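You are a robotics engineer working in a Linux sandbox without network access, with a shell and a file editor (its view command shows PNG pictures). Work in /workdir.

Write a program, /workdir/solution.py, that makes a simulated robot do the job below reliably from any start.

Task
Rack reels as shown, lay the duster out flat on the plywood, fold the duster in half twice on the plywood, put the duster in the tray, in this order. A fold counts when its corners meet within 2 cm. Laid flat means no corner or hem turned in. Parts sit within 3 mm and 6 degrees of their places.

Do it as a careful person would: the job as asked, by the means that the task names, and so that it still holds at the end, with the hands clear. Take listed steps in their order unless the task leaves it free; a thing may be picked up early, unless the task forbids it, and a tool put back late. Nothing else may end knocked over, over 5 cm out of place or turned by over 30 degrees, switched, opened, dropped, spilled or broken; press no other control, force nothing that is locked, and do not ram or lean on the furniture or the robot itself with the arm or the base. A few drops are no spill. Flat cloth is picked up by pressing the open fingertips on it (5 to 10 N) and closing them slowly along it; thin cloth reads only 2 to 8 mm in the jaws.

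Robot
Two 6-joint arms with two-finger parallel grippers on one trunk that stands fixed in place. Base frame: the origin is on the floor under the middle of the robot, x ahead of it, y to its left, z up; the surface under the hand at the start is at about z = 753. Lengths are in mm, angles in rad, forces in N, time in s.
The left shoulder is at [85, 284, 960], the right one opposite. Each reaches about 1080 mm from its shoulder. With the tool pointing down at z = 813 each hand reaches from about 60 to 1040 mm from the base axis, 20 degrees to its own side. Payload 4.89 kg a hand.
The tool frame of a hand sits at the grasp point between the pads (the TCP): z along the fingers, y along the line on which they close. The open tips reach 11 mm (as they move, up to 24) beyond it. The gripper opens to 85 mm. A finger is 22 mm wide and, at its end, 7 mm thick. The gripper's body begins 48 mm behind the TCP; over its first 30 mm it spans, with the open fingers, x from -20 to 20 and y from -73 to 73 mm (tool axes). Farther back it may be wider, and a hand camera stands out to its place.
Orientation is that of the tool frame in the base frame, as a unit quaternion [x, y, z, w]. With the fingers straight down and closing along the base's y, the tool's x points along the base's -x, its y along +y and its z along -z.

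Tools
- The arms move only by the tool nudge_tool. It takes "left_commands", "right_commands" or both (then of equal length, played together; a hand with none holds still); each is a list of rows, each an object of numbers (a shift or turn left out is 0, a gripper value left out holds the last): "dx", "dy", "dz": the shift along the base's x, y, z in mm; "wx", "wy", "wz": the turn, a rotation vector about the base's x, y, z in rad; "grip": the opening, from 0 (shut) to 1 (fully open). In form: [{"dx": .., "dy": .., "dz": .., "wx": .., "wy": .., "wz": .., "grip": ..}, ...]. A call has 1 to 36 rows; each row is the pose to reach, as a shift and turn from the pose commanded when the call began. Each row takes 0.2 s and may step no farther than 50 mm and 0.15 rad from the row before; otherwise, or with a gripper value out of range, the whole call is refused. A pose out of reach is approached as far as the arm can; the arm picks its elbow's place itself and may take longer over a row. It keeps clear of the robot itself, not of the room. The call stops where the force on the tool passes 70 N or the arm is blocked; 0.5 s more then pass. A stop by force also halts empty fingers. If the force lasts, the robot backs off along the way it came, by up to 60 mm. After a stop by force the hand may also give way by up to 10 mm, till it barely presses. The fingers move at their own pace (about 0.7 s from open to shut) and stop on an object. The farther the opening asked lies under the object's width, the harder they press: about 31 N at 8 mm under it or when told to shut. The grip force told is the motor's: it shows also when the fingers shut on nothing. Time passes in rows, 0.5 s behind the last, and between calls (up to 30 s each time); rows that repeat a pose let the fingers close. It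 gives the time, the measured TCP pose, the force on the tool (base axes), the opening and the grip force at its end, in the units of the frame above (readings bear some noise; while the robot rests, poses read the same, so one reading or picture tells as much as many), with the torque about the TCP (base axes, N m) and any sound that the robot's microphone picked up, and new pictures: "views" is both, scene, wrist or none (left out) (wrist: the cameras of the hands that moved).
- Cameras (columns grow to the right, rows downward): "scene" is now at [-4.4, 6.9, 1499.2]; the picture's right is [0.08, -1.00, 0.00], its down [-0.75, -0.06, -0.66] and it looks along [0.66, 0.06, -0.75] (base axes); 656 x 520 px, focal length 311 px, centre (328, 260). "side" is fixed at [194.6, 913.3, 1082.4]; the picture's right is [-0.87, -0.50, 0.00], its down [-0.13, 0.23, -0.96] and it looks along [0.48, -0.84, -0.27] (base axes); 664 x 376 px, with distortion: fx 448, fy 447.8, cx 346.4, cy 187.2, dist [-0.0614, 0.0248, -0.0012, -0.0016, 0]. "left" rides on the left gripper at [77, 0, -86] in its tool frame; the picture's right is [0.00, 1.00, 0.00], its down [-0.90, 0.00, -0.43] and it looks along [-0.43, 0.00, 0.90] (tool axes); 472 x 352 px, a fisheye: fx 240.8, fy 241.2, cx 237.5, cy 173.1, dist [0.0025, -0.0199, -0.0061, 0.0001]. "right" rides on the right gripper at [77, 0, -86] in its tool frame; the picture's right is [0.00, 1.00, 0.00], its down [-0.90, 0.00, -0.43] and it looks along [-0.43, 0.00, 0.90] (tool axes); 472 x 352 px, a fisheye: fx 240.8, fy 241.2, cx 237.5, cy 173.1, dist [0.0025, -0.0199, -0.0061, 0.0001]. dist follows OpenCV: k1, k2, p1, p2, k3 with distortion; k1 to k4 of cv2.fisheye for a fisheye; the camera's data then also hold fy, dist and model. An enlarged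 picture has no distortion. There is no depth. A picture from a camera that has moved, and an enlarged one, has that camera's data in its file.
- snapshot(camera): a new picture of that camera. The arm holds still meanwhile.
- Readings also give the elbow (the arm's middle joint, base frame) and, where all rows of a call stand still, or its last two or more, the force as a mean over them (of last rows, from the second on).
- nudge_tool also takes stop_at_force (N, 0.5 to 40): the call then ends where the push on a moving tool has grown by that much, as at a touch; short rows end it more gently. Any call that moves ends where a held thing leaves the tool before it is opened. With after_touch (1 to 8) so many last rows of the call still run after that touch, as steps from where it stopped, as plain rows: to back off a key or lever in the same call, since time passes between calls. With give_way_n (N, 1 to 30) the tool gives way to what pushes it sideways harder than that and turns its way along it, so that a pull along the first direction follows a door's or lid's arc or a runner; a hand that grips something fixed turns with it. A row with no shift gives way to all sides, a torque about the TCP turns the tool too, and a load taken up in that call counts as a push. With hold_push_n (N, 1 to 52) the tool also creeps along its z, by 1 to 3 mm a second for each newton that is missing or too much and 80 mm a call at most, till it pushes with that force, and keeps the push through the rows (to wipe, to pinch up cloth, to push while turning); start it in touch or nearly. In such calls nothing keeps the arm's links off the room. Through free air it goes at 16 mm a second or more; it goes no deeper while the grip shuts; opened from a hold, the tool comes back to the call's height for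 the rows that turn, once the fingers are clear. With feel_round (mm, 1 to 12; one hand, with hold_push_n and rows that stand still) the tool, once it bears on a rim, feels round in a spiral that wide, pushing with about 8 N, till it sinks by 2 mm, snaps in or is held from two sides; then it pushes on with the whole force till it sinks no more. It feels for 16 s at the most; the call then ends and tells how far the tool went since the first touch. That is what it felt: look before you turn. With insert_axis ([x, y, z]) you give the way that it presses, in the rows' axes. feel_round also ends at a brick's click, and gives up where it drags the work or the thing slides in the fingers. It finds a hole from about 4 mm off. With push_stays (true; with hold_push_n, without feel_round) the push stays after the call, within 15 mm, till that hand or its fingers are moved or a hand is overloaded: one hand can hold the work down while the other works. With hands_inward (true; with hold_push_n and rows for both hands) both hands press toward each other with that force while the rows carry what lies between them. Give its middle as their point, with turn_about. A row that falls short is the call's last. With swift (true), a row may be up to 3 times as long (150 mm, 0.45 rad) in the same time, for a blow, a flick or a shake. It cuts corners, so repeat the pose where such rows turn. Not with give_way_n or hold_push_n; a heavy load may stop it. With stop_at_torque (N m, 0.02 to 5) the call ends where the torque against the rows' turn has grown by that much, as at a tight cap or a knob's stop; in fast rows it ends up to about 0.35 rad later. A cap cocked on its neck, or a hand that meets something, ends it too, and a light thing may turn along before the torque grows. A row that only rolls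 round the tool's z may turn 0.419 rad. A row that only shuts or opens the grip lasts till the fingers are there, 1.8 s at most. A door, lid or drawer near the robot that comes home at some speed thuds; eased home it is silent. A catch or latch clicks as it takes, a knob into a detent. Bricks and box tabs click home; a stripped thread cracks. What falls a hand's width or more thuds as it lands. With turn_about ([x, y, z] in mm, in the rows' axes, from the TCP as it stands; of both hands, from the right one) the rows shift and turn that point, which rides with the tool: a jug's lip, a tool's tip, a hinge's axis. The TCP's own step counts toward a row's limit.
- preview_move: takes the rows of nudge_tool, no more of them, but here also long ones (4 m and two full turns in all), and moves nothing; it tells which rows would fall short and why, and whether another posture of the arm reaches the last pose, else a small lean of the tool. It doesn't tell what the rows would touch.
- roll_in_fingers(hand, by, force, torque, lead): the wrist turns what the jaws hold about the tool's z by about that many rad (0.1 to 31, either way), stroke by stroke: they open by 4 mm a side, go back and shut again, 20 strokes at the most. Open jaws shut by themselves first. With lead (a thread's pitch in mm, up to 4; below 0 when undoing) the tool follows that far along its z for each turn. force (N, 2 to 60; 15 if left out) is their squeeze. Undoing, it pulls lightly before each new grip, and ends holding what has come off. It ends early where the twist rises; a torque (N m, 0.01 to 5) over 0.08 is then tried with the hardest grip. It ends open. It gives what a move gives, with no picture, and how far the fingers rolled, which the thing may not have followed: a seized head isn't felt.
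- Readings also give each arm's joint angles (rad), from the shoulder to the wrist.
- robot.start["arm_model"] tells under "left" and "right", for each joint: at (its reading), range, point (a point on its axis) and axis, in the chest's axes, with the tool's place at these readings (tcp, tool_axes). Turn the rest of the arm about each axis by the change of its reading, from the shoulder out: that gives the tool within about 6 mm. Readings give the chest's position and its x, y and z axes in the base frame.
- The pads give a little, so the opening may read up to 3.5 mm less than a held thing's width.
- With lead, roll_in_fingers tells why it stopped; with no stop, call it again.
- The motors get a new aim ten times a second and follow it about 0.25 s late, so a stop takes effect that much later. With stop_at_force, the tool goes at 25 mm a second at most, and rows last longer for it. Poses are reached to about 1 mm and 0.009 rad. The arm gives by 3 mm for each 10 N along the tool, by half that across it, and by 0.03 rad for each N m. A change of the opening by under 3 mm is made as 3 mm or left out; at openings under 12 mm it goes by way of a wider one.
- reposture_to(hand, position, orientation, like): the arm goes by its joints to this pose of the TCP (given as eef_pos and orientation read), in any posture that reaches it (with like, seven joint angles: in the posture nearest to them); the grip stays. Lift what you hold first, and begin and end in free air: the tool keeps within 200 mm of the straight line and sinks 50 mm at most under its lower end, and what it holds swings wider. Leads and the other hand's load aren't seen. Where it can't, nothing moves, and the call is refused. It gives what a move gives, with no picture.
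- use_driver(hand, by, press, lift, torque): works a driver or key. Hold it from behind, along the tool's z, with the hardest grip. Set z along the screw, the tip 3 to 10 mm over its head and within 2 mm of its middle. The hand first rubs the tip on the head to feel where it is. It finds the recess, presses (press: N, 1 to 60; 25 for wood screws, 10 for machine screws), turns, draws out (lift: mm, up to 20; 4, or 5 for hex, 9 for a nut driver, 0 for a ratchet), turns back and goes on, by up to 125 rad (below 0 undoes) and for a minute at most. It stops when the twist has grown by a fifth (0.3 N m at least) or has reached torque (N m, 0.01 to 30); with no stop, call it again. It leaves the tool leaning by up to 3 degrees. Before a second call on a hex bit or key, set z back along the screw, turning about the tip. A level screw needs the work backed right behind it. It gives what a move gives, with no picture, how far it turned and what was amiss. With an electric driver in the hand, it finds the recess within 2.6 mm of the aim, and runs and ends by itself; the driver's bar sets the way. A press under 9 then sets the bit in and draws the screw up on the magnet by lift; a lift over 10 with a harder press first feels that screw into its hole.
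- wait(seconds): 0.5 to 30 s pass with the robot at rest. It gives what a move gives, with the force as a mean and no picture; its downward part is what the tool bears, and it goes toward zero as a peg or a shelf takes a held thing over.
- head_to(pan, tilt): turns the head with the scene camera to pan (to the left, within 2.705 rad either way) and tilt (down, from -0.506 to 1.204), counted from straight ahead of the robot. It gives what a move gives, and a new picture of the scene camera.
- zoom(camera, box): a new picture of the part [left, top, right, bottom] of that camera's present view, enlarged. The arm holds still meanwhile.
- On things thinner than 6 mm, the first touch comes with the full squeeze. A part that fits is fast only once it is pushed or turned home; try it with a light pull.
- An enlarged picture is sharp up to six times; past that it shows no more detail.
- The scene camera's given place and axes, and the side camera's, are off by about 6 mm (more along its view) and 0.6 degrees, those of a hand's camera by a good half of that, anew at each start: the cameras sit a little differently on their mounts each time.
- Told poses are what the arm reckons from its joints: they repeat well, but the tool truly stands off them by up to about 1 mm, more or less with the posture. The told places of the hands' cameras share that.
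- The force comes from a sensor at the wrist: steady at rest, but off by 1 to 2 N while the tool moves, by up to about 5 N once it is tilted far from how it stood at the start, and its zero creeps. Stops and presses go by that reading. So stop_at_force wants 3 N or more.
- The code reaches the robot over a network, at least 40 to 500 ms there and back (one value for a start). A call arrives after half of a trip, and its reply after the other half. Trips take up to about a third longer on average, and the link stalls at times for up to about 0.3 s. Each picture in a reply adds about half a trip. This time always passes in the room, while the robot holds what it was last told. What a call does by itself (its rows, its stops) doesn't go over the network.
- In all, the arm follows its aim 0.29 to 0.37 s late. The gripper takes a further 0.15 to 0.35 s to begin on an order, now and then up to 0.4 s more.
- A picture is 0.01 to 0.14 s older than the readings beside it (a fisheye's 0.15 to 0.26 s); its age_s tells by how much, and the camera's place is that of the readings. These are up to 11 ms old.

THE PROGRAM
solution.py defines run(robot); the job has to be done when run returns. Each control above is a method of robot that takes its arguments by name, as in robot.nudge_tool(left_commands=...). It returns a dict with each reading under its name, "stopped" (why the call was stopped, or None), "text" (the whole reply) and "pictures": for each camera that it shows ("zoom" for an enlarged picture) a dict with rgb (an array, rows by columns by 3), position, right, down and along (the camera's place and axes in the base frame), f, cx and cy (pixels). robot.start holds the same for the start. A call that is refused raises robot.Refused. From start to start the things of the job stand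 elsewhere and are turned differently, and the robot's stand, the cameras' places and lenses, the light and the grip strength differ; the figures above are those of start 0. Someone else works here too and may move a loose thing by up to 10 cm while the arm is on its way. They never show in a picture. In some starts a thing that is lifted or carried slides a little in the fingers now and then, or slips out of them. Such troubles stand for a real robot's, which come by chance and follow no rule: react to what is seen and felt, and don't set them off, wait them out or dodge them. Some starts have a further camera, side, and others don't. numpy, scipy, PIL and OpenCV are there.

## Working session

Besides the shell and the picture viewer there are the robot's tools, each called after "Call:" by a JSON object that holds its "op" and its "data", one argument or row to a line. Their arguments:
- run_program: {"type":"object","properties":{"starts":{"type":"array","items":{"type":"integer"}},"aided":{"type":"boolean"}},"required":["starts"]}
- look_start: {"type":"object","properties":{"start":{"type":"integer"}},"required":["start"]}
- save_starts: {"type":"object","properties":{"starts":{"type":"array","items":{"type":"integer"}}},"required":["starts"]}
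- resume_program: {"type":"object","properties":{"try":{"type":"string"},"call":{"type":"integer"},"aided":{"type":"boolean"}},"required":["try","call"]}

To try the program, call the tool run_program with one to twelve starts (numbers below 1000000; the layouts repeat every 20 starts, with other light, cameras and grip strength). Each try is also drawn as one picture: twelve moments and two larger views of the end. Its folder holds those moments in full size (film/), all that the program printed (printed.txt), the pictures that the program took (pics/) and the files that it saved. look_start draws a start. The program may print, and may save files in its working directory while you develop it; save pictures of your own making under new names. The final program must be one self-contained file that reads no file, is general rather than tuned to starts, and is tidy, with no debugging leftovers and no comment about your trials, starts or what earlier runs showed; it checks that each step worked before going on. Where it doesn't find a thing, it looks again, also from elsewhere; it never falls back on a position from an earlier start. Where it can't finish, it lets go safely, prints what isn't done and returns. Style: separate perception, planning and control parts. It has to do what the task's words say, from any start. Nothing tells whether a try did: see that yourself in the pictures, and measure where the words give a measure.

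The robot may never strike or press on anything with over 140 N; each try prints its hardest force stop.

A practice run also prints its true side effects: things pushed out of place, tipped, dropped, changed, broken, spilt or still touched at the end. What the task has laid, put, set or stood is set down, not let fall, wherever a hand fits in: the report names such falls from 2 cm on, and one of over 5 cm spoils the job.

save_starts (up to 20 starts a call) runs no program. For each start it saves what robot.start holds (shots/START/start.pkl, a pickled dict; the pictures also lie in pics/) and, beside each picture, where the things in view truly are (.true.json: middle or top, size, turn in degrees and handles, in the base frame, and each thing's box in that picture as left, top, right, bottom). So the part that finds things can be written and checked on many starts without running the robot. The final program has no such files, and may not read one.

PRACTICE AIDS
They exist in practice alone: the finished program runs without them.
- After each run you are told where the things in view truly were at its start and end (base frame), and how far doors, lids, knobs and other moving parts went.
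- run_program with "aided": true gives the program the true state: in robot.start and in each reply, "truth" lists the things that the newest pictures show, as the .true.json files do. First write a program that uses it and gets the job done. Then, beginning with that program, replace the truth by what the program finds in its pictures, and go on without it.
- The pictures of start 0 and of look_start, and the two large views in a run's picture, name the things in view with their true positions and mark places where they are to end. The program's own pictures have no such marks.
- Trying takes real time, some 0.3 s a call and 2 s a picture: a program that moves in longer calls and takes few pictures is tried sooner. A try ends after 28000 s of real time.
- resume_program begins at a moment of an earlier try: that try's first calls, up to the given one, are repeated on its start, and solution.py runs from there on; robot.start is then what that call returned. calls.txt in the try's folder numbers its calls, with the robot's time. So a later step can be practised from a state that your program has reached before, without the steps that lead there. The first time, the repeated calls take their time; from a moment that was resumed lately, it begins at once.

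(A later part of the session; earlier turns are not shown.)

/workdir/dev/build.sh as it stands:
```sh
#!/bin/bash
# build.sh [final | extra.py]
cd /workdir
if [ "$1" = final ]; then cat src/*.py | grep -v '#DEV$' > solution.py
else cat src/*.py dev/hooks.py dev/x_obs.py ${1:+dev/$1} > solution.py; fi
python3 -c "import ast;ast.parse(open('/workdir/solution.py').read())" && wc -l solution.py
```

```bash
cd /workdir && dev/build.sh final && sed -n 1,620p solution.py
```

```text
1569 solution.py
"""Rack the reels, lay the duster out flat, fold it twice and put it in the tray.

The file has four parts: perception (pictures to places), planning (places to hand poses),
control (hand poses to robot calls) and the job, which runs the steps and checks each one.
Lengths are in mm, angles in rad, places in the robot's base frame.
"""
import itertools
from dataclasses import dataclass, field, replace

import cv2
import numpy as np
from scipy import ndimage
from scipy.optimize import least_squares
from scipy.spatial.transform import Rotation

# The bench and the things on it.
PLYWOOD_Z = 753.0
TABLE_Z = 750.0
TABLE_COLOUR = (1.095, 1.0, 0.855)  # red, green and blue as shares of green
PLYWOOD_SIZE = (436.0, 416.0)
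TRAY_FLOOR_Z = 754.0
TRAY_RIM_Z = 780.0
TRAY_SIDE = 226.0
COLOURS = ("red", "green", "blue")
WIRE_TINTS = (0.9, 0.36, 0.4)  # how far wire of each colour stands out where it is most vivid, at the least
REEL_SIZES = ("large", "medium", "small")  # the order in which the leaflet stacks them
REEL_RADII = (27.0, 22.0, 17.0)
REEL_HEIGHT = 24.0
HUB_RADIUS = 6.0
RIM_INSET = 0.85  # from a reel's outside to the middle of its bright rim
DISC_RADIUS = 32.0
DISC_Z = 759.0
PEG_PITCH = 76.0
PEG_TOP_Z = 840.0
DUSTER_SIDE = 312.0
HEAP, FLAT, HALVED, QUARTERED, STOWED = range(5)  # the duster's stages

UP = np.array([0.0, 0.0, 1.0])


def at(xy, z):
    """The point above xy at height z."""
    return np.array([xy[0], xy[1], z], float)


def unit(vector):
    return np.asarray(vector, float) / max(np.linalg.norm(vector), 1e-9)


def heading(angle):
    return np.array([np.cos(angle), np.sin(angle)])


def bearing(vector):
    return float(np.arctan2(vector[1], vector[0]))


def left_of(vector):
    return np.array([-vector[1], vector[0]])


def wrap(angle, period=2 * np.pi):
    return (angle + period / 2) % period - period / 2


def distance(a, b):
    """The level distance between two places."""
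    return float(np.hypot(a[0] - b[0], a[1] - b[1]))


def crossing(line, other):
    """Where two level lines meet; each is a point and a direction."""
    return line[0] + line[1] * np.linalg.solve(np.column_stack([line[1], -other[1]]), other[0] - line[0])[0]


def refine(misses, first, steps, tolerance, loss="cauchy"):
    """The values near `first` that make the misses least, and the misses left; `steps` are usual changes."""
    first, steps = np.asarray(first, float), np.asarray(steps, float)
    fit = least_squares(lambda change: misses(first + change * steps), np.zeros(len(first)), loss=loss,
                        f_scale=tolerance, max_nfev=60)
    return first + fit.x * steps, fit.fun


# ======================================================================================
# Perception: cameras
# ======================================================================================

class View:
    """A picture with its camera. `mend` is a shift and a turn of the camera, in its own axes."""

    def __init__(self, picture, mend=np.zeros(6)):
        self.picture = picture
        self.rgb = picture["rgb"]
        told = np.column_stack([picture["right"], picture["down"], picture["along"]])
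        self.position = np.asarray(picture["position"], float) + told @ mend[:3]
        self.axes = told @ Rotation.from_rotvec(mend[3:]).as_matrix()
        self.focal = np.array([picture["f"], picture.get("fy", picture["f"])])
        self.centre = np.array([picture["cx"], picture["cy"]])
        self.fisheye = picture["dist"] if picture.get("model") == "fisheye" else None

    def project(self, points):
        local = (np.asarray(points, float) - self.position) @ self.axes
        if self.fisheye is None:
            return local[..., :2] / np.maximum(local[..., 2:], 1e-3) * self.focal + self.centre
        off_axis = np.maximum(np.linalg.norm(local[..., :2], axis=-1, keepdims=True), 1e-9)
        angle = np.minimum(np.arctan2(off_axis, local[..., 2:]), 1.4)
        bent = angle * (1 + sum(k * angle ** (2 * i + 2) for i, k in enumerate(self.fisheye)))
        return local[..., :2] / off_axis * bent * self.focal + self.centre

    def on_plane(self, pixels, point, normal=UP):
        """Where the rays through these pixels of an undistorted picture meet a plane."""
        flat = (np.asarray(pixels, float) - self.centre) / self.focal
        rays = np.concatenate([flat, np.ones_like(flat[..., :1])], axis=-1) @ self.axes.T
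        reach = ((point - self.position) @ normal) / (rays @ normal)
        return self.position + rays * reach[..., None]

    def sample(self, points):
        """The colours at a 2-D array of points; black where the picture does not reach."""
        pixels = (self.project(points) - 0.5).astype(np.float32)
        return cv2.remap(self.rgb.astype(np.float32), pixels, None, cv2.INTER_LINEAR)


class PlanView:
    """A view redrawn as seen from straight above, true to scale at height z."""

    def __init__(self, view, centre, half, z, cell=1.0):
        self.corner = np.asarray(centre[:2], float) + half
        self.cell = cell
        count = int(2 * half / cell) + 1
        places = self.place(np.stack(np.meshgrid(np.arange(count), np.arange(count)), axis=-1))
        self.rgb = view.sample(np.dstack([places, np.full((count, count), z)]))
        self.seen = self.rgb.max(axis=2) > 0

    def place(self, cells):
        return self.corner - np.asarray(cells, float)[..., ::-1] * self.cell

    def cells(self, places):
        return (self.corner - np.asarray(places, float)[..., :2])[..., ::-1] / self.cell

    def read(self, image, places):
        cells = self.cells(places)
        return ndimage.map_coordinates(image, [cells[..., 1], cells[..., 0]], order=1)

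    def ring_mean(self, image, inner, outer):
        """The mean of the image over a ring round each cell."""
        reach = int(np.ceil(outer / self.cell)) + 1
        radius = np.hypot(*np.mgrid[-reach:reach + 1, -reach:reach + 1]) * self.cell
        kernel = np.clip(np.minimum(radius - inner, outer - radius) / self.cell + 0.5, 0, 1)
        return cv2.filter2D(image, -1, (kernel / kernel.sum()).astype(np.float32))

    def peaks(self, score, least, apart):
        """The places of the score's local maxima, best first."""
        size = int(2 * apart / self.cell) + 1
        rows, columns = np.nonzero((score >= ndimage.maximum_filter(score, size)) & (score > least))
        order = np.argsort(-score[rows, columns])
        return self.place(np.column_stack([columns, rows])[order])


@dataclass
class Patch:
    """A coloured patch, as the least rectangle round it."""
    middle: np.ndarray
    sides: np.ndarray
    yaw: float  # the bearing of the first side
    centre: np.ndarray  # of the least circle round it, which stays true if a side is hidden


def find_patches(plan, mask):
    """The patches of a mask, largest first."""
    labels, count = ndimage.label(mask)
    cells = sorted((np.argwhere(labels == label)[:, ::-1] for label in range(1, count + 1)), key=len, reverse=True)
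    patches = []
    for places in (plan.place(patch).astype(np.float32) for patch in cells):
        (middle, sides, angle), (centre, _) = cv2.minAreaRect(places), cv2.minEnclosingCircle(places)
        patches.append(Patch(np.array(middle), np.array(sides), np.radians(angle), np.array(centre)))
    return patches


def largest_patch(mask):
    labels, count = ndimage.label(mask)
    return labels == np.argmax(np.bincount(labels[mask], minlength=2)) if count else mask


def closed(mask, radius):
    """The mask with its narrow slits filled, such as the sheen on a fold leaves."""
    if not mask.any():
        return mask
    return mask | (ndimage.distance_transform_edt(ndimage.distance_transform_edt(~mask) <= radius) > radius + 0.5)


def colour_gains(view):
    """The gains that undo a camera's colour cast, from a view that shows mostly the bare table."""
    rgb = view.rgb.reshape(-1, 3) + 1.0
    return TABLE_COLOUR / np.median(rgb / rgb[:, 1:2], axis=0)


def calibrate(sightings):
    """The mend of a hand camera that makes its sightings of the same circles agree.

    Each sighting is (view, name of the circle, the circle as it was found, its true radius).
    """
    places = {name: circle.centre[:2] for _, name, circle, _ in sightings}
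    cross = np.array([[1, 0, 0], [0, 1, 0], [-1, 0, 0], [0, -1, 0]])
    marks = [view.project(circle.centre + cross * circle.radius) for view, _, circle, _ in sightings]
    spread = np.array([4.0, 4.0, 8.0, 0.007, 0.007, 0.007])

    def misses(values):
        found = dict(zip(places, values[6:].reshape(-1, 2)))
        mended = {view: View(view.picture, values[:6] * spread) for view in {s[0] for s in sightings}}
        errors = [values[:6]]
        for (view, name, circle, radius), pixels in zip(sightings, marks):
            points = mended[view].on_plane(pixels, circle.centre)[:, :2]
            middle = points.mean(axis=0)
            size = np.linalg.norm(points - middle, axis=1).mean()
            errors += [(middle - found[name]) / 0.6, [(size - radius) / 0.25]]
        return np.concatenate(errors)

    first = np.concatenate([np.zeros(6), *places.values()])
    return refine(misses, first, np.ones(len(first)), 1.0, "soft_l1")[0][:6] * spread


# ======================================================================================
# Perception: reels and rack
# ======================================================================================

@dataclass
class Circle:
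    centre: np.ndarray
    radius: float
    share: float  # how much of its outline was seen


@dataclass
class Reel:
    colour: int
    size: int
    spokes: float  # the bearing of one of its four spokes
    rim: Circle
    normal: np.ndarray = field(default_factory=UP.copy)

    @property
    def top(self):
        return self.rim.centre

    @property
    def radius(self):
        return REEL_RADII[self.size]


@dataclass
class Rack:
    middle: np.ndarray
    axis: float  # the bearing from the blue peg to the red one
    levels: list  # how many reels each peg carries

    def peg(self, colour):
        return self.middle + heading(self.axis) * PEG_PITCH * (1 - colour)


def reel_name(colour, size):
    return f"{REEL_SIZES[size]} {COLOURS[colour]} reel"


def tint(rgb, colour):
    """How far one colour channel stands out over the other two."""
    others = np.delete(rgb, colour, axis=-1).max(axis=-1)
    return (rgb[..., colour] - others) / (rgb.mean(axis=-1) + 15)


def whiteness(rgb):
    return rgb.min(axis=-1)


def circle_points(centre, radii, normal=UP, count=72):
    """Points round a centre, as an array of angles by radii; the first angle is along x."""
    first = unit(np.array([1.0, 0, 0]) - normal * normal[0])
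    angles = np.arange(count) * 2 * np.pi / count
    ways = np.outer(np.cos(angles), first) + np.outer(np.sin(angles), np.cross(normal, first))
    return centre + ways[:, None, :] * np.asarray(radii, float)[None, :, None]


def rim_ridge(rgb):
    """How much each place along a ray looks like the middle of a reel's bright rim."""
    level = ndimage.gaussian_filter1d(whiteness(rgb), 2.0, axis=1)
    inside, outside = np.roll(level, 9, axis=1), np.roll(level, -9, axis=1)
    return (level - np.maximum((inside + outside) / 2, inside)) / (level.max(axis=1)[:, None] + 15)


def rim_edge(rgb):
    """How much each place along a ray looks like the inner edge of a rim that is seen from close by."""
    level = ndimage.gaussian_filter1d(whiteness(rgb), 1.0, axis=1)
    return (np.roll(level, -2, axis=1) - np.roll(level, 2, axis=1)) / (level.max(axis=1)[:, None] + 15)


def disc_edge(rgb, colour):
    """How much each place along a ray looks like the edge of a coloured disc."""
    level = ndimage.gaussian_filter1d(tint(rgb, colour), 2.0, axis=1)
    return 1.7 * (np.roll(level, 5, axis=1) - np.roll(level, -5, axis=1))


def trace_circle(view, centre, radius, feature, reach, normal=UP):
    """The points near a circle where rays from its middle meet the feature."""
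    points = circle_points(centre, radius + np.arange(-reach - 2.5, reach + 2.6, 0.25), normal)
    rgb = view.sample(points)
    response = feature(rgb)
    rays, best = np.arange(len(points)), response[:, 10:-10].argmax(axis=1) + 10
    return points[rays, best][(response[rays, best] > 0.07) & (rgb.max(axis=2).min(axis=1) > 0)]


def fit_circle(view, centre, radius, feature, reach):
    """The level circle of about this radius near `centre`."""
    circle = Circle(np.array(centre, float), radius, 0.0)
    for width in (reach, 2.0):
        points = trace_circle(view, circle.centre, circle.radius, feature, width)[:, :2]
        if len(points) < 12:
            return Circle(circle.centre, radius, 0.0)
        grid = np.arange(-width, width + 0.1, 0.5)
        trials = circle.centre[:2] + np.stack(np.meshgrid(grid, grid), axis=-1).reshape(-1, 2)
        off = np.linalg.norm(points - trials[:, None], axis=2) - circle.radius
        first = trials[np.exp(-(off / 1.2) ** 2).sum(axis=1).argmax()]
        fit = least_squares(lambda v: np.linalg.norm(points - v[:2], axis=1) - v[2] * radius, [*first, 1.0],
                            bounds=([-np.inf, -np.inf, 0.92], [np.inf, np.inf, 1.08]), loss="cauchy", f_scale=0.4)
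        circle = Circle(at(fit.x, centre[2]), fit.x[2] * radius, np.sum(np.abs(fit.fun) < 0.9) / 72)
    return circle


def read_face(view, top, radius, normal=UP):
    """The colour of a reel's face, how strong it is, the spokes' bearing and how clear they are."""
    rgb = view.sample(circle_points(top, np.linspace(HUB_RADIUS + 3, radius - 4, 8), normal, 240))
    tints = [np.median(tint(rgb, colour)) for colour in range(3)]
    quarter = np.median(whiteness(rgb).reshape(4, 60, -1), axis=0).mean(axis=1)  # a peg may hide one spoke
    wave = np.fft.rfft(quarter)
    crest = np.fft.rfft(np.maximum(quarter - (quarter.max() + quarter.min()) / 2, 0))
    return int(np.argmax(tints)), max(tints), -np.angle(crest[1]) / 4, abs(wave[1]) / (abs(wave[0]) + 1)


def rim_score(plan, radius):
    """How much each cell looks like the middle of a reel of this radius."""
    level = whiteness(plan.rgb)
    rings = [plan.ring_mean(level, r - 0.6, r + 0.6) for r in radius - RIM_INSET + np.arange(-4, 5)]
    return np.max([(rim - np.maximum((inside + outside) / 2, inside)) / (rim + 15)
                   for inside, rim, outside in zip(rings, rings[3:], rings[6:])], axis=0)


def disc_score(plan, colour):
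    """How much each cell looks like the middle of one of the rack's discs."""
    level = np.clip(tint(plan.rgb, colour), -0.1, 0.4)
    return (plan.ring_mean(level, DISC_RADIUS - 4, DISC_RADIUS - 1)
            - plan.ring_mean(level, DISC_RADIUS + 1, DISC_RADIUS + 3))


def read_reel(view, top, size, reach=2.5):
    """The upright reel of this size with its face near `top`, or None."""
    rim = fit_circle(view, top, REEL_RADII[size] - RIM_INSET, rim_ridge, reach)
    colour, strength, spokes, clear = read_face(view, rim.centre, rim.radius + RIM_INSET)
    return Reel(colour, size, spokes, rim) if rim.share > 0.6 and strength > 0.12 and clear > 0.08 else None


def find_reels(view, centre, half):
    """The reels that stand upright on the table."""
    plan = PlanView(view, centre, half, TABLE_Z + REEL_HEIGHT)
    coloured = np.max([plan.ring_mean(tint(plan.rgb, c), 8, 14) for c in range(3)], axis=0) > 0.1
    found = [read_reel(view, at(place, TABLE_Z + REEL_HEIGHT), size)
             for size, radius in enumerate(REEL_RADII)
             for place in plan.peaks(rim_score(plan, radius) * coloured, 0.12, 12)[:20]]
    reels = []
    for reel in sorted(filter(None, found), key=lambda r: -r.rim.share):
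        if all(distance(reel.top, other.top) > 25 for other in reels):
            reels.append(reel)
    return reels


def find_wire(view, centre, half, colour, known):
    """The patches that can be a reel of this colour, however it lies; the known posts are left out."""
    plan = PlanView(view, centre, half, TABLE_Z + REEL_HEIGHT)
    level = tint(plan.rgb, colour) / WIRE_TINTS[colour]
    for *place, radius, top in known:
        ends = np.concatenate([circle_points(at(place, z), [radius + 3])
                               for z in (max(top - REEL_HEIGHT, TABLE_Z), top)])
        cells = plan.cells(view.on_plane(view.project(ends), UP * (TABLE_Z + REEL_HEIGHT)))
        cv2.fillConvexPoly(level, cv2.convexHull(cells.round().astype(np.int32)), 0)
    mask = closed(ndimage.binary_opening(level > 0.45), 6)
    vivid = ndimage.binary_opening(level > 1)  # the reels printed on the leaflet are duller
    patches = find_patches(plan, ndimage.binary_propagation(vivid, mask=mask))
    return [patch for patch in patches if patch.sides.min() > 14 and 24 < patch.sides.max() < 100]


def stack_top(level):
    """The height of what lies uppermost on a peg that carries `level` reels."""
    return DISC_Z + REEL_HEIGHT * level


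def read_peg(view, place, colour, levels=(3, 2, 1, 0), reach=4.0):
    """The middle of a peg near `place` and the number of reels on it, or None."""
    for level in levels:
        if level == 0:
            disc = fit_circle(view, at(place, DISC_Z), DISC_RADIUS, lambda rgb: disc_edge(rgb, colour), reach)
            return (disc.centre[:2], 0) if disc.share > 0.55 else None
        reel = read_reel(view, at(place, stack_top(level)), level - 1, reach)
        if reel and reel.colour == colour:
            return reel.top[:2], level
    return None


def find_rack(view, centre, half):
    """The rack, known by a red, a green and a blue disc or stack in a row; or None."""
    pegs = [[], [], []]
    for level in range(4):
        plan = PlanView(view, centre, half, stack_top(level))
        rims = rim_score(plan, REEL_RADII[level - 1]) if level else None
        for colour in range(3):
            if level:
                places = plan.peaks(rims * (plan.ring_mean(tint(plan.rgb, colour), 8, 14) > 0.1), 0.12, 12)
            else:
                places = plan.peaks(disc_score(plan, colour), 0.04, 12)
            pegs[colour] += filter(None, (read_peg(view, place, colour, [level]) for place in places[:5]))
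    racks = []
    for row in itertools.product(*pegs):
        red, green, blue = places = np.array([place for place, _ in row])
        misfit = distance((red + blue) / 2, green) / 2.5 + abs(distance(red, blue) / PEG_PITCH - 2) / 0.12
        if misfit < 1.5:
            racks.append((misfit, Rack(places.mean(axis=0), bearing(red - blue), [])))
    if not racks:
        return None
    rack = min(racks, key=lambda entry: entry[0])[1]
    rack.levels = [max(level for place, level in pegs[c] if distance(place, rack.peg(c)) < 8) for c in range(3)]
    return rack


def on_rack(view, place, peg):
    """Whether what looks like a reel on the table is the disc or the stack of this peg."""
    pixel = view.project(at(place, TABLE_Z + REEL_HEIGHT))
    return any(distance(view.on_plane(pixel, UP * stack_top(level)), peg) < 12 for level in range(4))


def find_held_reel(view, colour, size, top, across):
    """The reel in the jaws, which close along `across`; it may have slid or tipped between them."""
    rim, inner = REEL_RADII[size] - RIM_INSET, REEL_RADII[size] - 2 * RIM_INSET
    along = np.cross(across, UP)
    level = ndimage.gaussian_filter(whiteness(view.rgb).astype(np.float32), 1.5)

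    def placed(values):
        normal = UP * np.cos(values[3]) + along * np.sin(values[3])
        return top + along * values[0] + across * values[1] + UP * values[2], normal

    def contrast(values):
        centre, normal = placed(values)
        pixels = view.project(circle_points(centre, [rim, rim - 3.2, HUB_RADIUS, 3.0], normal, 36))
        band, wire, hub, hole = ndimage.map_coordinates(level, [pixels[..., 1], pixels[..., 0]], order=1).mean(0)
        return band - wire + 0.5 * (hub - hole)

    trials = itertools.product(np.arange(-12, 12.1, 1.5), [-1.5, 0, 1.5], np.arange(-10, 6.1, 2),
                               np.arange(-0.3, 0.31, 0.1))
    values = np.array(max(trials, key=contrast), float)
    for radius, feature, reach in ((rim, rim_ridge, 3.0), (inner, rim_edge, 1.5), (inner, rim_edge, 1.0)):
        centre, normal = placed(values)
        pixels = view.project(trace_circle(view, centre, radius, feature, reach, normal))
        if len(pixels) < 20:
            return None

        def misses(trial):
            middle, face = placed(trial)
            return np.linalg.norm(view.on_plane(pixels, middle, face) - middle, axis=1) - radius

        values, left = refine(misses, values, [1, 1, 1, 0.03], 0.3)
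    centre, normal = placed(values)
    face, _, spokes, _ = read_face(view, centre, REEL_RADII[size], normal)
    circle = Circle(centre, rim, np.sum(np.abs(left) < 0.6) / 72)
    return Reel(colour, size, spokes, circle, normal) if circle.share > 0.5 and face == colour else None


# ======================================================================================
# Perception: duster, plywood and tray
# ======================================================================================

@dataclass
class Outline:
    """The duster as seen from above."""
    plan: PlanView
    mask: np.ndarray
    border: np.ndarray  # points a millimetre apart, anticlockwise

    @property
    def area(self):
        return float(self.mask.sum()) * self.plan.cell ** 2

    @property
    def middle(self):
        return self.plan.place(ndimage.center_of_mass(self.mask)[::-1])

    def corners(self):
        """The four outermost points of a squarish outline: near left, near right, far right, far left."""
        yaw = wrap(np.radians(cv2.minAreaRect(self.border.astype(np.float32))[2]), np.pi / 2)
        ways = heading(yaw + np.pi / 4 * np.array([3, 5, 7, 1])).T
        return self.border[(self.border @ ways.T).argmax(axis=0)]

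    def squared_corners(self):
        """The same four, taken where the straight sides meet, so that no one layer's corner decides."""
        corners, sides = self.corners(), []
        for start, end in zip(corners, np.roll(corners, -1, axis=0)):
            way = unit(end - start)
            along, off = (self.border - start) @ way, (self.border - start) @ left_of(way)
            on_side = (np.abs(along / distance(start, end) - 0.5) < 0.38) & (np.abs(off) < 25)
            slope, offset = np.polyfit(along[on_side], off[on_side], 1)
            sides.append((start + left_of(way) * offset, way + left_of(way) * slope))
        return np.array([crossing(sides[index - 1], sides[index]) for index in range(4)])

    def lies_within(self, middle, size, yaw=0.0):
        offsets = (self.border - middle) @ np.column_stack([heading(yaw), left_of(heading(yaw))])
        return bool(np.all(np.abs(offsets) < np.asarray(size) / 2))

    def has_shape(self, stage):
        """Whether the size fits the stage. A corner or hem turned in makes it less; ends that miss make it more."""
        limits = {FLAT: ((294, 324), (299, 322), (429, 452), (0.99, 1.09)),
                  HALVED: ((296, 330), (140, 159), (336, 360), (0.48, 0.535)),
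                  QUARTERED: ((134, 167), (136, 163), (198, 225), (0.23, 0.261)),
                  STOWED: ((126, 176), (126, 172), (192, 232), (0.21, 0.29))}[stage]
        corners = self.corners()
        sides = np.linalg.norm(corners - np.roll(corners, -1, axis=0), axis=1)
        diagonals = np.linalg.norm(corners[:2] - corners[2:], axis=1)
        measures = sides[::2], sides[1::2], diagonals, self.area / DUSTER_SIDE ** 2
        return all(np.all((low < value) & (value < high)) for value, (low, high) in zip(measures, limits))


@dataclass
class Corner:
    place: np.ndarray
    inward: np.ndarray  # along its diagonal
    doubt: float  # under 1 for a right angle between two straight, red hems


def yellowness(rgb):
    return np.log((rgb[..., 0] + rgb[..., 1]) / 2 + 8) - np.log(rgb[..., 2] + 8)


def redness(rgb):
    return np.log(rgb[..., 0] + 8) - np.log(rgb[..., 1] + 8)


def find_duster(view, centre, half, stage=HEAP, cell=1.0):
    """The outline of the largest yellow patch, taken to be as thick as the duster is at this stage; or None."""
    plan = PlanView(view, centre, half, PLYWOOD_Z + (5, 5, 11, 22, 22)[stage], cell)
    level, red = (ndimage.gaussian_filter(measure(plan.rgb), 0.8) for measure in (yellowness, redness))
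    core = ndimage.binary_opening((level > 0.62) & (level - 1.5 * red > 0.33) & (red > -0.1))
    core = largest_patch(closed(core, 9 / cell))
    if core.sum() * cell ** 2 < 8000:
        return None
    away = ndimage.distance_transform_edt(~ndimage.binary_fill_holes(core)) * cell
    ground = np.median(level[(away > 12) & (away < 30) & plan.seen])
    mask = (level > ground + 0.36 * (np.median(level[core]) - ground)) & (away < 15)
    mask = ndimage.binary_fill_holes(largest_patch(closed(ndimage.binary_opening(mask), 9 / cell)))
    contour = max(cv2.findContours(mask.astype(np.uint8), cv2.RETR_EXTERNAL, cv2.CHAIN_APPROX_NONE)[0], key=len)
    border = ndimage.gaussian_filter1d(plan.place(contour[:, 0]), 1.0, axis=0, mode="wrap")
    run = np.concatenate([[0], np.cumsum(np.linalg.norm(np.diff(border, axis=0), axis=1))])
    border = np.column_stack([np.interp(np.arange(run[-1]), run, border[:, axis]) for axis in (0, 1)])
    return Outline(plan, mask, border if cv2.contourArea(border.astype(np.float32), True) > 0 else border[::-1])


def find_corners(outline):
    """The points of the outline, first those that look most like a corner of the cloth itself."""
    border, red = outline.border, redness(outline.plan.rgb)
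    red = red - np.median(red[outline.mask])
    ahead, behind = np.roll(border, -20, axis=0) - border, border - np.roll(border, 20, axis=0)
    bend = wrap(np.arctan2(ahead[:, 1], ahead[:, 0]) - np.arctan2(behind[:, 1], behind[:, 0]))
    corners = []
    for index in np.nonzero((bend > 0.7) & (bend >= ndimage.maximum_filter1d(bend, 31, mode="wrap")))[0]:
        hems, crooked, tints, lengths = [], [], [], []
        for sense in (1, -1):
            points = border[(index + sense * np.arange(4, 110)) % len(border)]
            middle, way = points[:24].mean(axis=0), unit(points[16:24].mean(axis=0) - points[:8].mean(axis=0))
            off = np.abs((points - middle) @ left_of(way))
            inside = points[:24, None] + np.outer(np.arange(1, 8), left_of(way) * sense)
            hems.append((middle, way))
            crooked.append(off[:24].max())
            lengths.append(np.argmax(np.append(off > 1.5 + np.arange(len(off)) * 0.08, True)))
            tints.append(np.median(outline.plan.read(red, inside).max(axis=1)))
        (_, one), (_, other) = hems
        opening = np.arccos(np.clip(one @ other, -1, 1))
        options = [Corner(border[index], unit(ahead[index] - behind[index]), 2.0 + abs(bend[index] - 2.3))]
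        if 0.9 < opening < 2.2:
            place = crossing(*hems)
            doubt = (abs(opening - np.pi / 2) / 0.6 + max(crooked) / 5 + distance(place, border[index]) / 10
                     + max(0.12 - min(tints), 0) / 0.1 + max(140 - sum(lengths), 0) / 100)
            options.append(Corner(place, unit(one + other), doubt))
        corners.append(min(options, key=lambda corner: corner.doubt))
    return sorted(corners, key=lambda corner: corner.doubt)


def find_plywood(view, centre, half):
    """The middle of the bright board that lies square to the robot, or None."""
    plan = PlanView(view, centre, half, PLYWOOD_Z, 2.0)
    level = np.log(plan.rgb[..., :2].mean(axis=-1) + 8)
    both_seen = ndimage.binary_erosion(plan.seen, iterations=4)
    sides = []
    for axis, (across, along) in enumerate((PLYWOOD_SIZE, PLYWOOD_SIZE[::-1])):
        rise = np.clip(np.roll(level, -3, axis) - np.roll(level, 3, axis), -0.3, 0.3) * both_seen
        rise = ndimage.uniform_filter1d(rise, int(along / plan.cell), 1 - axis, mode="constant")
        reach = int(across / plan.cell / 2)
        sides += [np.roll(rise, reach, axis), -np.roll(rise, -reach, axis)]
    places = plan.peaks(ndimage.gaussian_filter(np.sum(sides, axis=0), 2.0), 0.4, 50)
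    return places[0] if len(places) else None


def find_tray(view, centre, half, cell=1.5):
    """The middle and the yaw of the blue tray, or None."""
    plan = PlanView(view, centre, half, TRAY_RIM_Z, cell)
    for patch in find_patches(plan, ndimage.binary_opening(tint(plan.rgb, 2) > 0.18, iterations=2)):
        if np.abs(patch.sides - TRAY_SIDE).max() < 30:
            return patch.middle, wrap(patch.yaw, np.pi / 2)
    return None


# ======================================================================================
# Planning: hand poses
# ======================================================================================

SIDES = {"left": 1, "right": -1}
OPEN = 85.0
CAMERA_AHEAD, CAMERA_BEHIND = 77.0, 86.0  # a hand camera's place along the tool's x and -z
TRAVEL_Z = 895.0  # at this height the fingers and a reel in them pass over the pegs
```

```bash
cd /workdir && sed -n 620,1090p solution.py
```

```text
TRAVEL_Z = 895.0  # at this height the fingers and a reel in them pass over the pegs


@dataclass
class Pose:
    """Where a hand is to be; a gap of None leaves the fingers as they are."""
    position: np.ndarray
    rotation: Rotation
    gap: float = None

    def shifted(self, shift):
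        return Pose(self.position + shift, self.rotation, self.gap)

    def raised_to(self, z):
        return Pose(at(self.position, z), self.rotation, self.gap)

    def with_gap(self, gap):
        return Pose(self.position, self.rotation, gap)


def facing_down(yaw):
    """Fingers straight down. At yaw 0 they close along y and the camera is on the robot's side."""
    return Rotation.from_rotvec(UP * yaw) * Rotation.from_quat([0, 1, 0, 0])


def tip_reach(gap):
    """How far the fingertips stand beyond the TCP; they swing on links 57 mm long."""
    return np.sqrt(57.0 ** 2 - max(gap / 2 - 6.3, 0) ** 2) - 33.0


def within_reach(hand, position):
    """The nearest place at that height where the hand can point straight down."""
    foot = np.array([60.0, 420.0 * SIDES[hand]])  # where the arm's upright axis stands
    reach = 100 + np.sqrt(805.0 ** 2 - (position[2] - 718) ** 2)
    return at(foot + unit(position[:2] - foot) * min(distance(position, foot), reach), position[2])


def viewing_pose(hand, target, yaw, height, slant=0.25):
    """The pose whose camera, `height` over the table, has the target a little ahead of it."""
    place = np.asarray(target[:2]) + heading(yaw) * (CAMERA_AHEAD - slant * height)
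    return Pose(within_reach(hand, at(place, TABLE_Z + height - CAMERA_BEHIND)), facing_down(yaw))


def resting_pose(hand):
    """Out of the other arm's way and out of the cameras' view."""
    return Pose(np.array([450.0, 480.0 * SIDES[hand], 1080.0]), facing_down(0), OPEN)


def clearance(tips, yaw, gap, posts):
    """The least room between a downright hand and upright posts (x, y, radius, height of the top)."""
    parts = np.array([  # middle and half size ahead, half size across, underside above the tips
        [0, 11, gap / 2 + 9, 0], [0, 19, gap / 2 + 28, 25], [0, 22, 73, 62], [-CAMERA_AHEAD, 24, 24, 85]])
    posts = np.reshape(posts, (-1, 1, 4))
    offset = posts[..., :2] - tips[:2]
    ahead = np.maximum(np.abs(offset @ heading(yaw) - parts[:, 0]) - parts[:, 1], 0)
    across = np.maximum(np.abs(offset @ left_of(heading(yaw))) - parts[:, 2], 0)
    beside, above = np.hypot(ahead, across) - posts[..., 2], tips[2] + parts[:, 3] - posts[..., 3]
    room = np.where((beside > 0) & (above > 0), np.hypot(beside, above), np.maximum(beside, above))
    return room.min(initial=1000.0)


def rack_posts(rack):
    """The rack's pegs and what is stacked on them, as posts."""
    pegs = [(*rack.peg(colour), 4.0, PEG_TOP_Z) for colour in range(3)]
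    return pegs + [(*rack.peg(colour), REEL_RADII[level], stack_top(level + 1))
                   for colour in range(3) for level in range(rack.levels[colour])]


def reel_posts(reels):
    return [(*reel.top[:2], reel.radius, reel.top[2]) for reel in reels]


def finger_posts(grasp):
    """The places where the open fingertips come down, as low posts."""
    reach = grasp.rotation.apply([0, grasp.gap / 2 + 4, 0])
    return [(*(grasp.position + reach * side)[:2], 6.0, grasp.position[2] - 12) for side in (1, -1)]


def grip_depth(size):
    """How far the fingertips reach down a reel's side; a deeper grip on a large one puts the peg in the palm."""
    return 9.5 if size == 0 else 13.0


def plan_reel_grasp(reel, posts):
    """The yaw and the pose, still open, that take a reel with most room and the camera on the robot's side."""
    gap = 2 * reel.radius + 18
    tips = reel.top - UP * grip_depth(reel.size)
    yaw = max(np.arange(-1.5, 1.51, 0.05),
              key=lambda y: min(clearance(tips, y, gap, posts), 16) - abs(y) - 14 * max(abs(y) - 0.7, 0))
    return yaw, Pose(tips + UP * tip_reach(2 * reel.radius), facing_down(yaw), gap)


def plan_fallen_grasp(patch, size, posts):
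    """The pose that takes a fallen reel, across its round if there is room, and the lean to set it down at."""
    radius = REEL_RADII[size]
    gap = 2 * radius + 24
    tips = at(patch.centre, TABLE_Z + radius - 8)
    across = patch.yaw + np.pi / 2 * np.abs(patch.sides - 2 * (radius - RIM_INSET)).argmax()
    yaw = max(np.arange(-1.55, 1.56, 0.05),
              key=lambda y: min(clearance(tips, y, gap, posts), 8) - 5 * abs(wrap(y - across, np.pi)))
    grasp = Pose(tips + UP * tip_reach(2 * radius), facing_down(yaw), gap)
    return grasp, 0.87 if patch.sides.min() < REEL_HEIGHT + 2 else 0.0


def crowds_a_peg(reel, rack):
    return any(distance(reel.top, rack.peg(colour)) < reel.radius + 42 for colour in range(3))


def free_place(spots, reels, rack):
    """The place with most room among the spots where reels have stood."""
    low, high = np.min(spots, axis=0), np.max(spots, axis=0)
    places = [low + (high - low) * shares for shares in itertools.product(np.linspace(0.1, 0.9, 17), repeat=2)]

    def worth(place):
        room = [distance(place, reel.top) - reel.radius for reel in reels]
        room += [distance(place, rack.peg(colour)) - 70 for colour in range(3)]
        return min(*room, 70) - 0.1 * distance(place, (low + high) / 2)

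    return max(places, key=worth)


def plan_reel_seat(hand, held, peg, axis):
    """The pose that has the held reel level on its place on a peg, with its spokes square to the rack."""
    level = Rotation.from_rotvec(np.cross(held.normal, UP))
    turn = Rotation.from_rotvec(UP * wrap(axis - held.spokes, np.pi / 2)) * level
    return Pose(at(peg, stack_top(held.size + 1)) + turn.apply(hand.position - held.top), turn * hand.rotation)


# ======================================================================================
# Planning: the duster
# ======================================================================================

@dataclass
class Pinch:
    """A hold on an edge of the cloth. One fingertip presses on it, and the other sweeps the edge in."""
    tip: np.ndarray  # where the inner fingertip comes down and stays
    inward: np.ndarray
    side: int  # the sign of the tool's y along `inward`
    span: float = 38.0  # the opening at first
    bite: tuple = (1.5, 9.0)  # the openings that tell of a good hold
    scoop: float = 0.0  # how far the outer fingertip keeps below the inner one, to get under several layers

    def pose(self, gap, lean=0.0, shift=0.0):
        """The hand at this opening, with its inner fingertip shifted; a positive lean takes the wrist outward."""
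        along = at(self.inward * np.sin(lean), -np.cos(lean))
        across = at(self.inward * np.cos(lean), np.sin(lean))
        axes = np.column_stack([np.cross(across * self.side, along), across * self.side, along])
        return Pose(self.tip + shift - along * tip_reach(gap) - across * gap / 2, Rotation.from_matrix(axes))

    def lean(self, gap):
        return np.arcsin(min(self.scoop / gap, 0.52))

    def closed_to(self, gap):
        return self.pose(gap, self.lean(gap)).with_gap(gap)

    def closing(self):
        """The rows of a slow closing that ends with the full squeeze."""
        last = 0.8 * self.bite[1]
        gaps = np.linspace(self.span, last, int((self.span - last) / 3.5) + 1)[1:]
        track = [self.closed_to(gap).with_gap(gap if gap > 12 else 0.0) for gap in gaps]
        return track + [track[-1].with_gap(0.0)] * 2

    def opening(self, gap, lean=0.0):
        """The rows that open the jaws away from the inner fingertip and draw them off the cloth."""
        track = [self.pose(wider, lean).with_gap(wider) for wider in gap + np.arange(5, 26, 5)]
        return track + [track[-1].shifted(at(-self.inward * out, up)) for out, up in ((5, 10), (10, 25), (15, 55))]

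    def path(self, gap, waypoints):
        """Poses for waypoints of the inner fingertip, each given as a shift inward, a shift upward and a lean."""
        return [self.pose(gap, lean, at(self.inward * inward, up)) for inward, up, lean in waypoints]

    def arch(self, gap, goal, lean=-0.6, height=100.0):
        """The path that takes the held edge over the cloth until the inner fingertip is at `goal`."""
        return [self.pose(gap, self.lean(gap) * (1 - share) + lean * share,
                          (goal - self.tip) * (1 - np.cos(np.pi * share)) / 2 + UP * height * np.sin(np.pi * share))
                for share in np.linspace(0, 1, 9)[1:]]


@dataclass
class Spread:
    """Two holds to hang the cloth up by."""
    pinches: dict
    sense: float  # which way along x the cloth is trailed out
    sure: bool  # whether these are two neighbouring corners
    cost: float


def corner_pinch(corner, hand, sense):
    """The hold on a corner that closes along the hem that leads to the other hand."""
    along, across = (heading(bearing(corner.inward) + way * sense * SIDES[hand] * np.pi / 4) for way in (1, -1))
    return Pinch(at(corner.place + along * 30 + across * 19, PLYWOOD_Z + 3), along, -SIDES[hand])


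def end_pinch(end, hand):
    """The hold on any point of the outline."""
    return Pinch(at(end.place + end.inward * 40, PLYWOOD_Z + 6), end.inward, -SIDES[hand], 46.0, (1.5, 18.0))


def hand_yaw(pinch):
    return bearing(-left_of(pinch.inward * pinch.side))


def can_reach(hand, pinch):
    return abs(hand_yaw(pinch)) < 2 and distance(within_reach(hand, pinch.tip + UP * 140), pinch.tip) < 1


def has_room(pinch, board, rack):
    """Whether both fingertips come down on the plywood, and the hand keeps clear of the rack."""
    tips = np.array([pinch.tip[:2], pinch.tip[:2] - pinch.inward * pinch.span])
    room = clearance(at(tips.mean(axis=0), PLYWOOD_Z), hand_yaw(pinch), pinch.span, rack_posts(rack))
    return room > 0 and np.all(np.abs(tips - board) < max(PLYWOOD_SIZE) / 2)


def plan_spreads(outline, board, rack):
    """The ways to hang the cloth up by two points of its outline, best first."""
    spreads = []
    for pair in itertools.combinations(find_corners(outline), 2):
        right, left = sorted(pair, key=lambda corner: corner.place[1])
        chord, length = unit(left.place - right.place), distance(left.place, right.place)
        sense = np.sign((outline.middle - left.place) @ left_of(chord))
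        pinches = {hand: corner_pinch(end, hand, sense) if end.doubt < 1.5 else end_pinch(end, hand)
                   for hand, end in (("left", left), ("right", right))}
        if (distance(pinches["left"].tip, pinches["right"].tip) > 180 and chord[1] > 0.3
                and all(can_reach(hand, pinch) and has_room(pinch, board, rack) for hand, pinch in pinches.items())):
            sure = max(left.doubt, right.doubt) < 1.5 and length < DUSTER_SIDE + 20
            turn = max(abs(hand_yaw(pinch)) for pinch in pinches.values())
            cost = left.doubt + right.doubt + 0.2 * turn - 0.4 * sense + abs(length - 290) / 80
            spreads.append(Spread(pinches, sense, sure, cost))
    return sorted(spreads, key=lambda spread: (not spread.sure, spread.cost))


def folding_place(board, rack):
    """The place on the plywood where both arms have most room to fold."""
    beside_rack = min(rack.peg(colour)[1] for colour in range(3)) - 240
    return board + np.clip([650.0, min(beside_rack, -10.0)] - board, [-35, -25], [35, 25])


def spread_holds(middle, sense, apart):
    """The two holds, `apart` from each other, as they are when the cloth lies flat round `middle`."""
    return {hand: Pinch(at(middle + [sense * 135, side * apart / 2], PLYWOOD_Z + 6), np.array([0.0, -side]), -side)
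            for hand, side in SIDES.items()}


def spread_path(hand, hold, gap, sense, limits):
    """The hand's poses while the cloth is hung up (the first two) and trailed out to the flat hold.

    The hand keeps between the `limits` along x, and leans ahead where it has to reach far.
    """
    path = []
    for back, up in ((170, 322), (375, 296), (345, 268), (270, 248), (180, 175), (90, 85), (30, 24), (0, 0)):
        pose = hold.pose(gap, shift=np.array([np.clip(hold.tip[0] - sense * back, *limits) - hold.tip[0], 0, up]))
        lean = distance(pose.position, within_reach(hand, pose.position)) / 200
        path.append(Pose(pose.position, Rotation.from_rotvec([0, -lean, 0]) * pose.rotation))
    return path


def plan_loosening(outline, board, rack, count):
    """A hold for one hand on a cloth that two hands cannot take; each count gives another."""
    pinches = [pinch for pinch in (end_pinch(end, "left") for end in find_corners(outline))
               if has_room(pinch, board, rack)]
    pinches = pinches or [end_pinch(Corner(outline.middle - [0, 17], np.array([0.0, 1.0]), np.inf), "left")]
    pinch = pinches[count % len(pinches)]
    pinch = min((replace(pinch, side=side) for side in (1, -1)), key=lambda option: abs(hand_yaw(option)))
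    return "left" if pinch.tip[1] > 0 else "right", pinch


def trailing_path(hand, rotation, board):
    """The path on which one hand hangs the cloth up and trails it out across the plywood."""
    return [Pose(within_reach(hand, at(board + np.array([130, 100 * SIDES[hand]]) * share, PLYWOOD_Z + up)), rotation)
            for share, up in ((-1, 470), (-0.95, 400), (0, 190), (0.9, 60), (1, 40))]


def plan_first_fold(corners):
    """For each hand, the hold by a far corner and the place by the near corner that it is taken to.

    The upper layer is laid a little to the right, since it takes the shorter way round the second fold.
    """
    near_left, near_right, far_right, far_left = corners
    inward = unit(near_left + near_right - far_left - far_right)
    plan = {}
    for hand, far, near in (("left", far_left, near_left), ("right", far_right, near_right)):
        to_middle = left_of(inward) * SIDES[hand]
        pinch = Pinch(at(far + to_middle * 20 + inward * 30, PLYWOOD_Z + 3), inward, SIDES[hand])
        plan[hand] = pinch, at(near + to_middle * 24 - inward * 27 + left_of(inward) * 5.5, PLYWOOD_Z + 13)
    return plan


def plan_second_fold(corners):
    """For the nearer hand, the hold on the left edge and the place by the right edge that it is taken to."""
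    near_left, near_right, far_right, far_left = corners
    inward = unit(near_right + far_right - near_left - far_left)
    start, end = (near + (far - near) * 0.46 for near, far in ((near_left, far_left), (near_right, far_right)))
    pinch = Pinch(at(start + inward * 30, PLYWOOD_Z + 6), inward, -1, bite=(5.0, 13.0), scoop=7.0)
    hand = "left" if corners[:, 1].mean() > 0 else "right"
    return {hand: (pinch, at(end - inward * 33.5 - left_of(inward) * 4.5, PLYWOOD_Z + 23))}


def packet_pinch(corners, lowest, misses):
    """The hold that clamps all four corners of the folded duster; after each miss it takes a deeper bite.

    The bite counts from the lowest layer's corner, which the layers above it may overhang.
    """
    _, loose_end, _, folded_end = corners
    inward = unit(folded_end - loose_end)
    depth = 40 + np.clip((lowest - loose_end) @ inward, 0, 12) + 3 * min(misses, 3)
    four_layers = (7.35 if misses < 2 else 5.0, 20.0)
    return Pinch(at(loose_end + inward * depth, PLYWOOD_Z + 14), inward, 1, depth + 14.0, four_layers, 14.0)


def hold_in_tray(pinch, tray, yaw):
    """The same hold as it is when the folded duster lies in the tray, with room for the outer finger."""
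    inward = heading(yaw + np.pi / 4)
    return replace(pinch, tip=at(tray - inward * 66, TRAY_FLOOR_Z + 30), inward=inward)


PACKET_LIFT = ((10, 50, 0.5), (50, 130, 0.0), (100, 230, 0.0))
PACKET_LANDING = ((160, 214, 0.0), (160, 154, 0.0), (115, 110, 0.0), (52, 54, 0.0), (8, 14, 0.0), (0, 0, 0.0))


# ======================================================================================
# Control
# ======================================================================================

WIDE_BOX = [90, 5, 385, 250]  # the part of a hand camera's picture that the fingers leave free
CLOSE_BOX = [110, 0, 365, 215]  # the part that shows what lies straight under the camera
NEAR_BOX = [142, 90, 332, 280]  # the part that shows the jaws and what lies under them
ROWS_PER_CALL = 36


class Trouble(Exception):
    """A step did not work; the job looks again and makes another attempt."""


def persist(action):
    """Do something that can be repeated without harm, in up to three attempts."""
    for _ in range(2):
        try:
            return action()
        except Trouble as trouble:
            print(f"Setback: {trouble}.")
    return action()


class Arms:
    """Moves the hands through poses and keeps the newest readings."""

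    def __init__(self, robot):
        self.robot = robot
        self.reading = robot.start
        self.mend = {hand: np.zeros(6) for hand in SIDES}
        self.gains = {hand: np.ones(3) for hand in SIDES}

    def pose(self, hand):
        return Pose(np.array(self.reading[hand + "_eef_pos"], float),
                    Rotation.from_quat(self.reading[hand + "_orientation"]))

    def gap(self, hand):
        return self.reading[hand + "_finger_gap"]

    def look(self, hand, box=WIDE_BOX):
        picture = self.robot.zoom(camera=hand, box=box)["pictures"]["zoom"]
        return View({**picture, "rgb": picture["rgb"] * self.gains[hand]}, self.mend[hand])

    def look_round(self, pan):
        return View(self.robot.head_to(pan=pan, tilt=0.8)["pictures"]["scene"])

    def play(self, tracks, **options):
        """Run one pose a row for each hand; tell why the robot stopped early, or None."""
        origins = {hand: self.pose(hand) for hand in tracks}
        count = max(map(len, tracks.values()))
        for first in range(0, count, ROWS_PER_CALL):
            commands = {}
            for hand, track in tracks.items():
                poses = (track + track[-1:] * (count - len(track)))[first:first + ROWS_PER_CALL]
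                commands[hand + "_commands"] = [self.row(origins[hand], pose) for pose in poses]
                origins[hand] = poses[-1]
            try:
                self.reading = self.robot.nudge_tool(views="none", **commands, **options)
            except self.robot.Refused as refusal:
                raise Trouble(f"a move was refused: {refusal}") from refusal
            if self.reading["stopped"]:
                break
        return self.reading["stopped"]

    @staticmethod
    def row(origin, pose):
        turn = (pose.rotation * origin.rotation.inv()).as_rotvec()
        row = dict(zip(("dx", "dy", "dz", "wx", "wy", "wz"), map(float, [*(pose.position - origin.position), *turn])))
        if pose.gap is not None:
            row["grip"] = float(np.clip(pose.gap / OPEN, 0, 1))
        return row

    def tracks(self, paths, step):
        """Cut the hands' paths into rows, so that the hands pass their waypoints together."""
        tracks = {hand: [self.pose(hand)] for hand in paths}
        for goals in zip(*paths.values()):
            legs = [(track, track[-1], goal, goal.position - track[-1].position,
                     (goal.rotation * track[-1].rotation.inv()).as_rotvec())
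                    for track, goal in zip(tracks.values(), goals)]
            count = max(int(max(np.linalg.norm(shift) / step, np.linalg.norm(turn) / 0.14)) + 1
                        for *_, shift, turn in legs)
            for track, start, goal, shift, turn in legs:
                track += [Pose(start.position + shift * share, Rotation.from_rotvec(turn * share) * start.rotation,
                               goal.gap) for share in np.arange(1, count + 1) / count]
        return {hand: track[1:] for hand, track in tracks.items()}

    def move(self, step=48.0, rest=0, **paths):
        """Move through free air, and stand still for `rest` rows at the end."""
        tracks = {hand: track + track[-1:] * rest for hand, track in self.tracks(paths, step).items()}
        stopped = self.play(tracks)
        if stopped:
            raise Trouble(f"a move was cut short: {stopped}")
        for hand, path in paths.items():
            if np.linalg.norm(self.pose(hand).position - path[-1].position) > 12:
                raise Trouble(f"the {hand} hand did not reach its place")

    def feel(self, force, **goals):
        """Move slowly to the goals or to the first touch; tell whether there was one."""
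        return bool(self.play(self.tracks({hand: [goal] for hand, goal in goals.items()}, 10.0), stop_at_force=force))

    def set_gap(self, **gaps):
        self.play({hand: [self.pose(hand).with_gap(gap)] for hand, gap in gaps.items()})

    def rise(self, hand, z):
        """Go straight up to height z, unless the hand is there already."""
        if self.pose(hand).position[2] < z - 3:
            self.move(**{hand: [self.pose(hand).raised_to(z)]})

    def travel(self, rest=0, **goals):
        """Lift both empty hands clear, then take each to its goal or else to its resting pose."""
        paths = {}
        for hand in SIDES:
            pose = self.pose(hand)
            paths[hand] = [pose.raised_to(max(pose.position[2], TRAVEL_Z)), goals.get(hand) or resting_pose(hand)]
        self.move(rest=rest, **paths)

    def take_up(self, pinches):
        """Press the open fingertips on the cloth and close them along it."""
        opened = {hand: pinch.closed_to(pinch.span) for hand, pinch in pinches.items()}
        self.travel(**{hand: pose.raised_to(TRAVEL_Z) for hand, pose in opened.items()})
        self.move(step=30, **{hand: [pose.shifted(UP * 14)] for hand, pose in opened.items()})
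        for _ in range(4):
            self.play({hand: [self.pose(hand)] * 7 for hand in pinches}, hold_push_n=7)
            if all(self.reading[hand + "_force"][2] > 4.5 for hand in pinches):
                break
        heights = {hand: UP * (self.pose(hand).position - pose.position) for hand, pose in opened.items()}
        self.play({hand: [pose.shifted(heights[hand]) for pose in pinch.closing()]
                   for hand, pinch in pinches.items()}, hold_push_n=7)
        if not all(pinch.bite[0] < self.gap(hand) < pinch.bite[1] for hand, pinch in pinches.items()):
            self.play({hand: [pinch.closed_to(gap).shifted(heights[hand] + UP * 3)
                              for gap in np.linspace(12, pinch.span, 12)] for hand, pinch in pinches.items()})
            raise Trouble("the fingers did not take up the cloth as planned")


# ======================================================================================
# The job: racking the reels
# ======================================================================================

ATTEMPTS = 40
SURVEY = (((0, 0), 0), ((0, 0), 0.7), ((100, 0), -0.5), ((-120, 0), 0), ((0, -220), 0), ((0, 160), 0),
          ((-100, -350), -0.5), ((100, -350), 0))  # shifts and yaws of the views, tried in turn


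class GiveUp(Exception):
    """A step cannot be finished."""


class Racking:
    """Stacks the reels on their pegs with the left hand: first the large, then the medium, then the small."""

    def __init__(self, arms):
```

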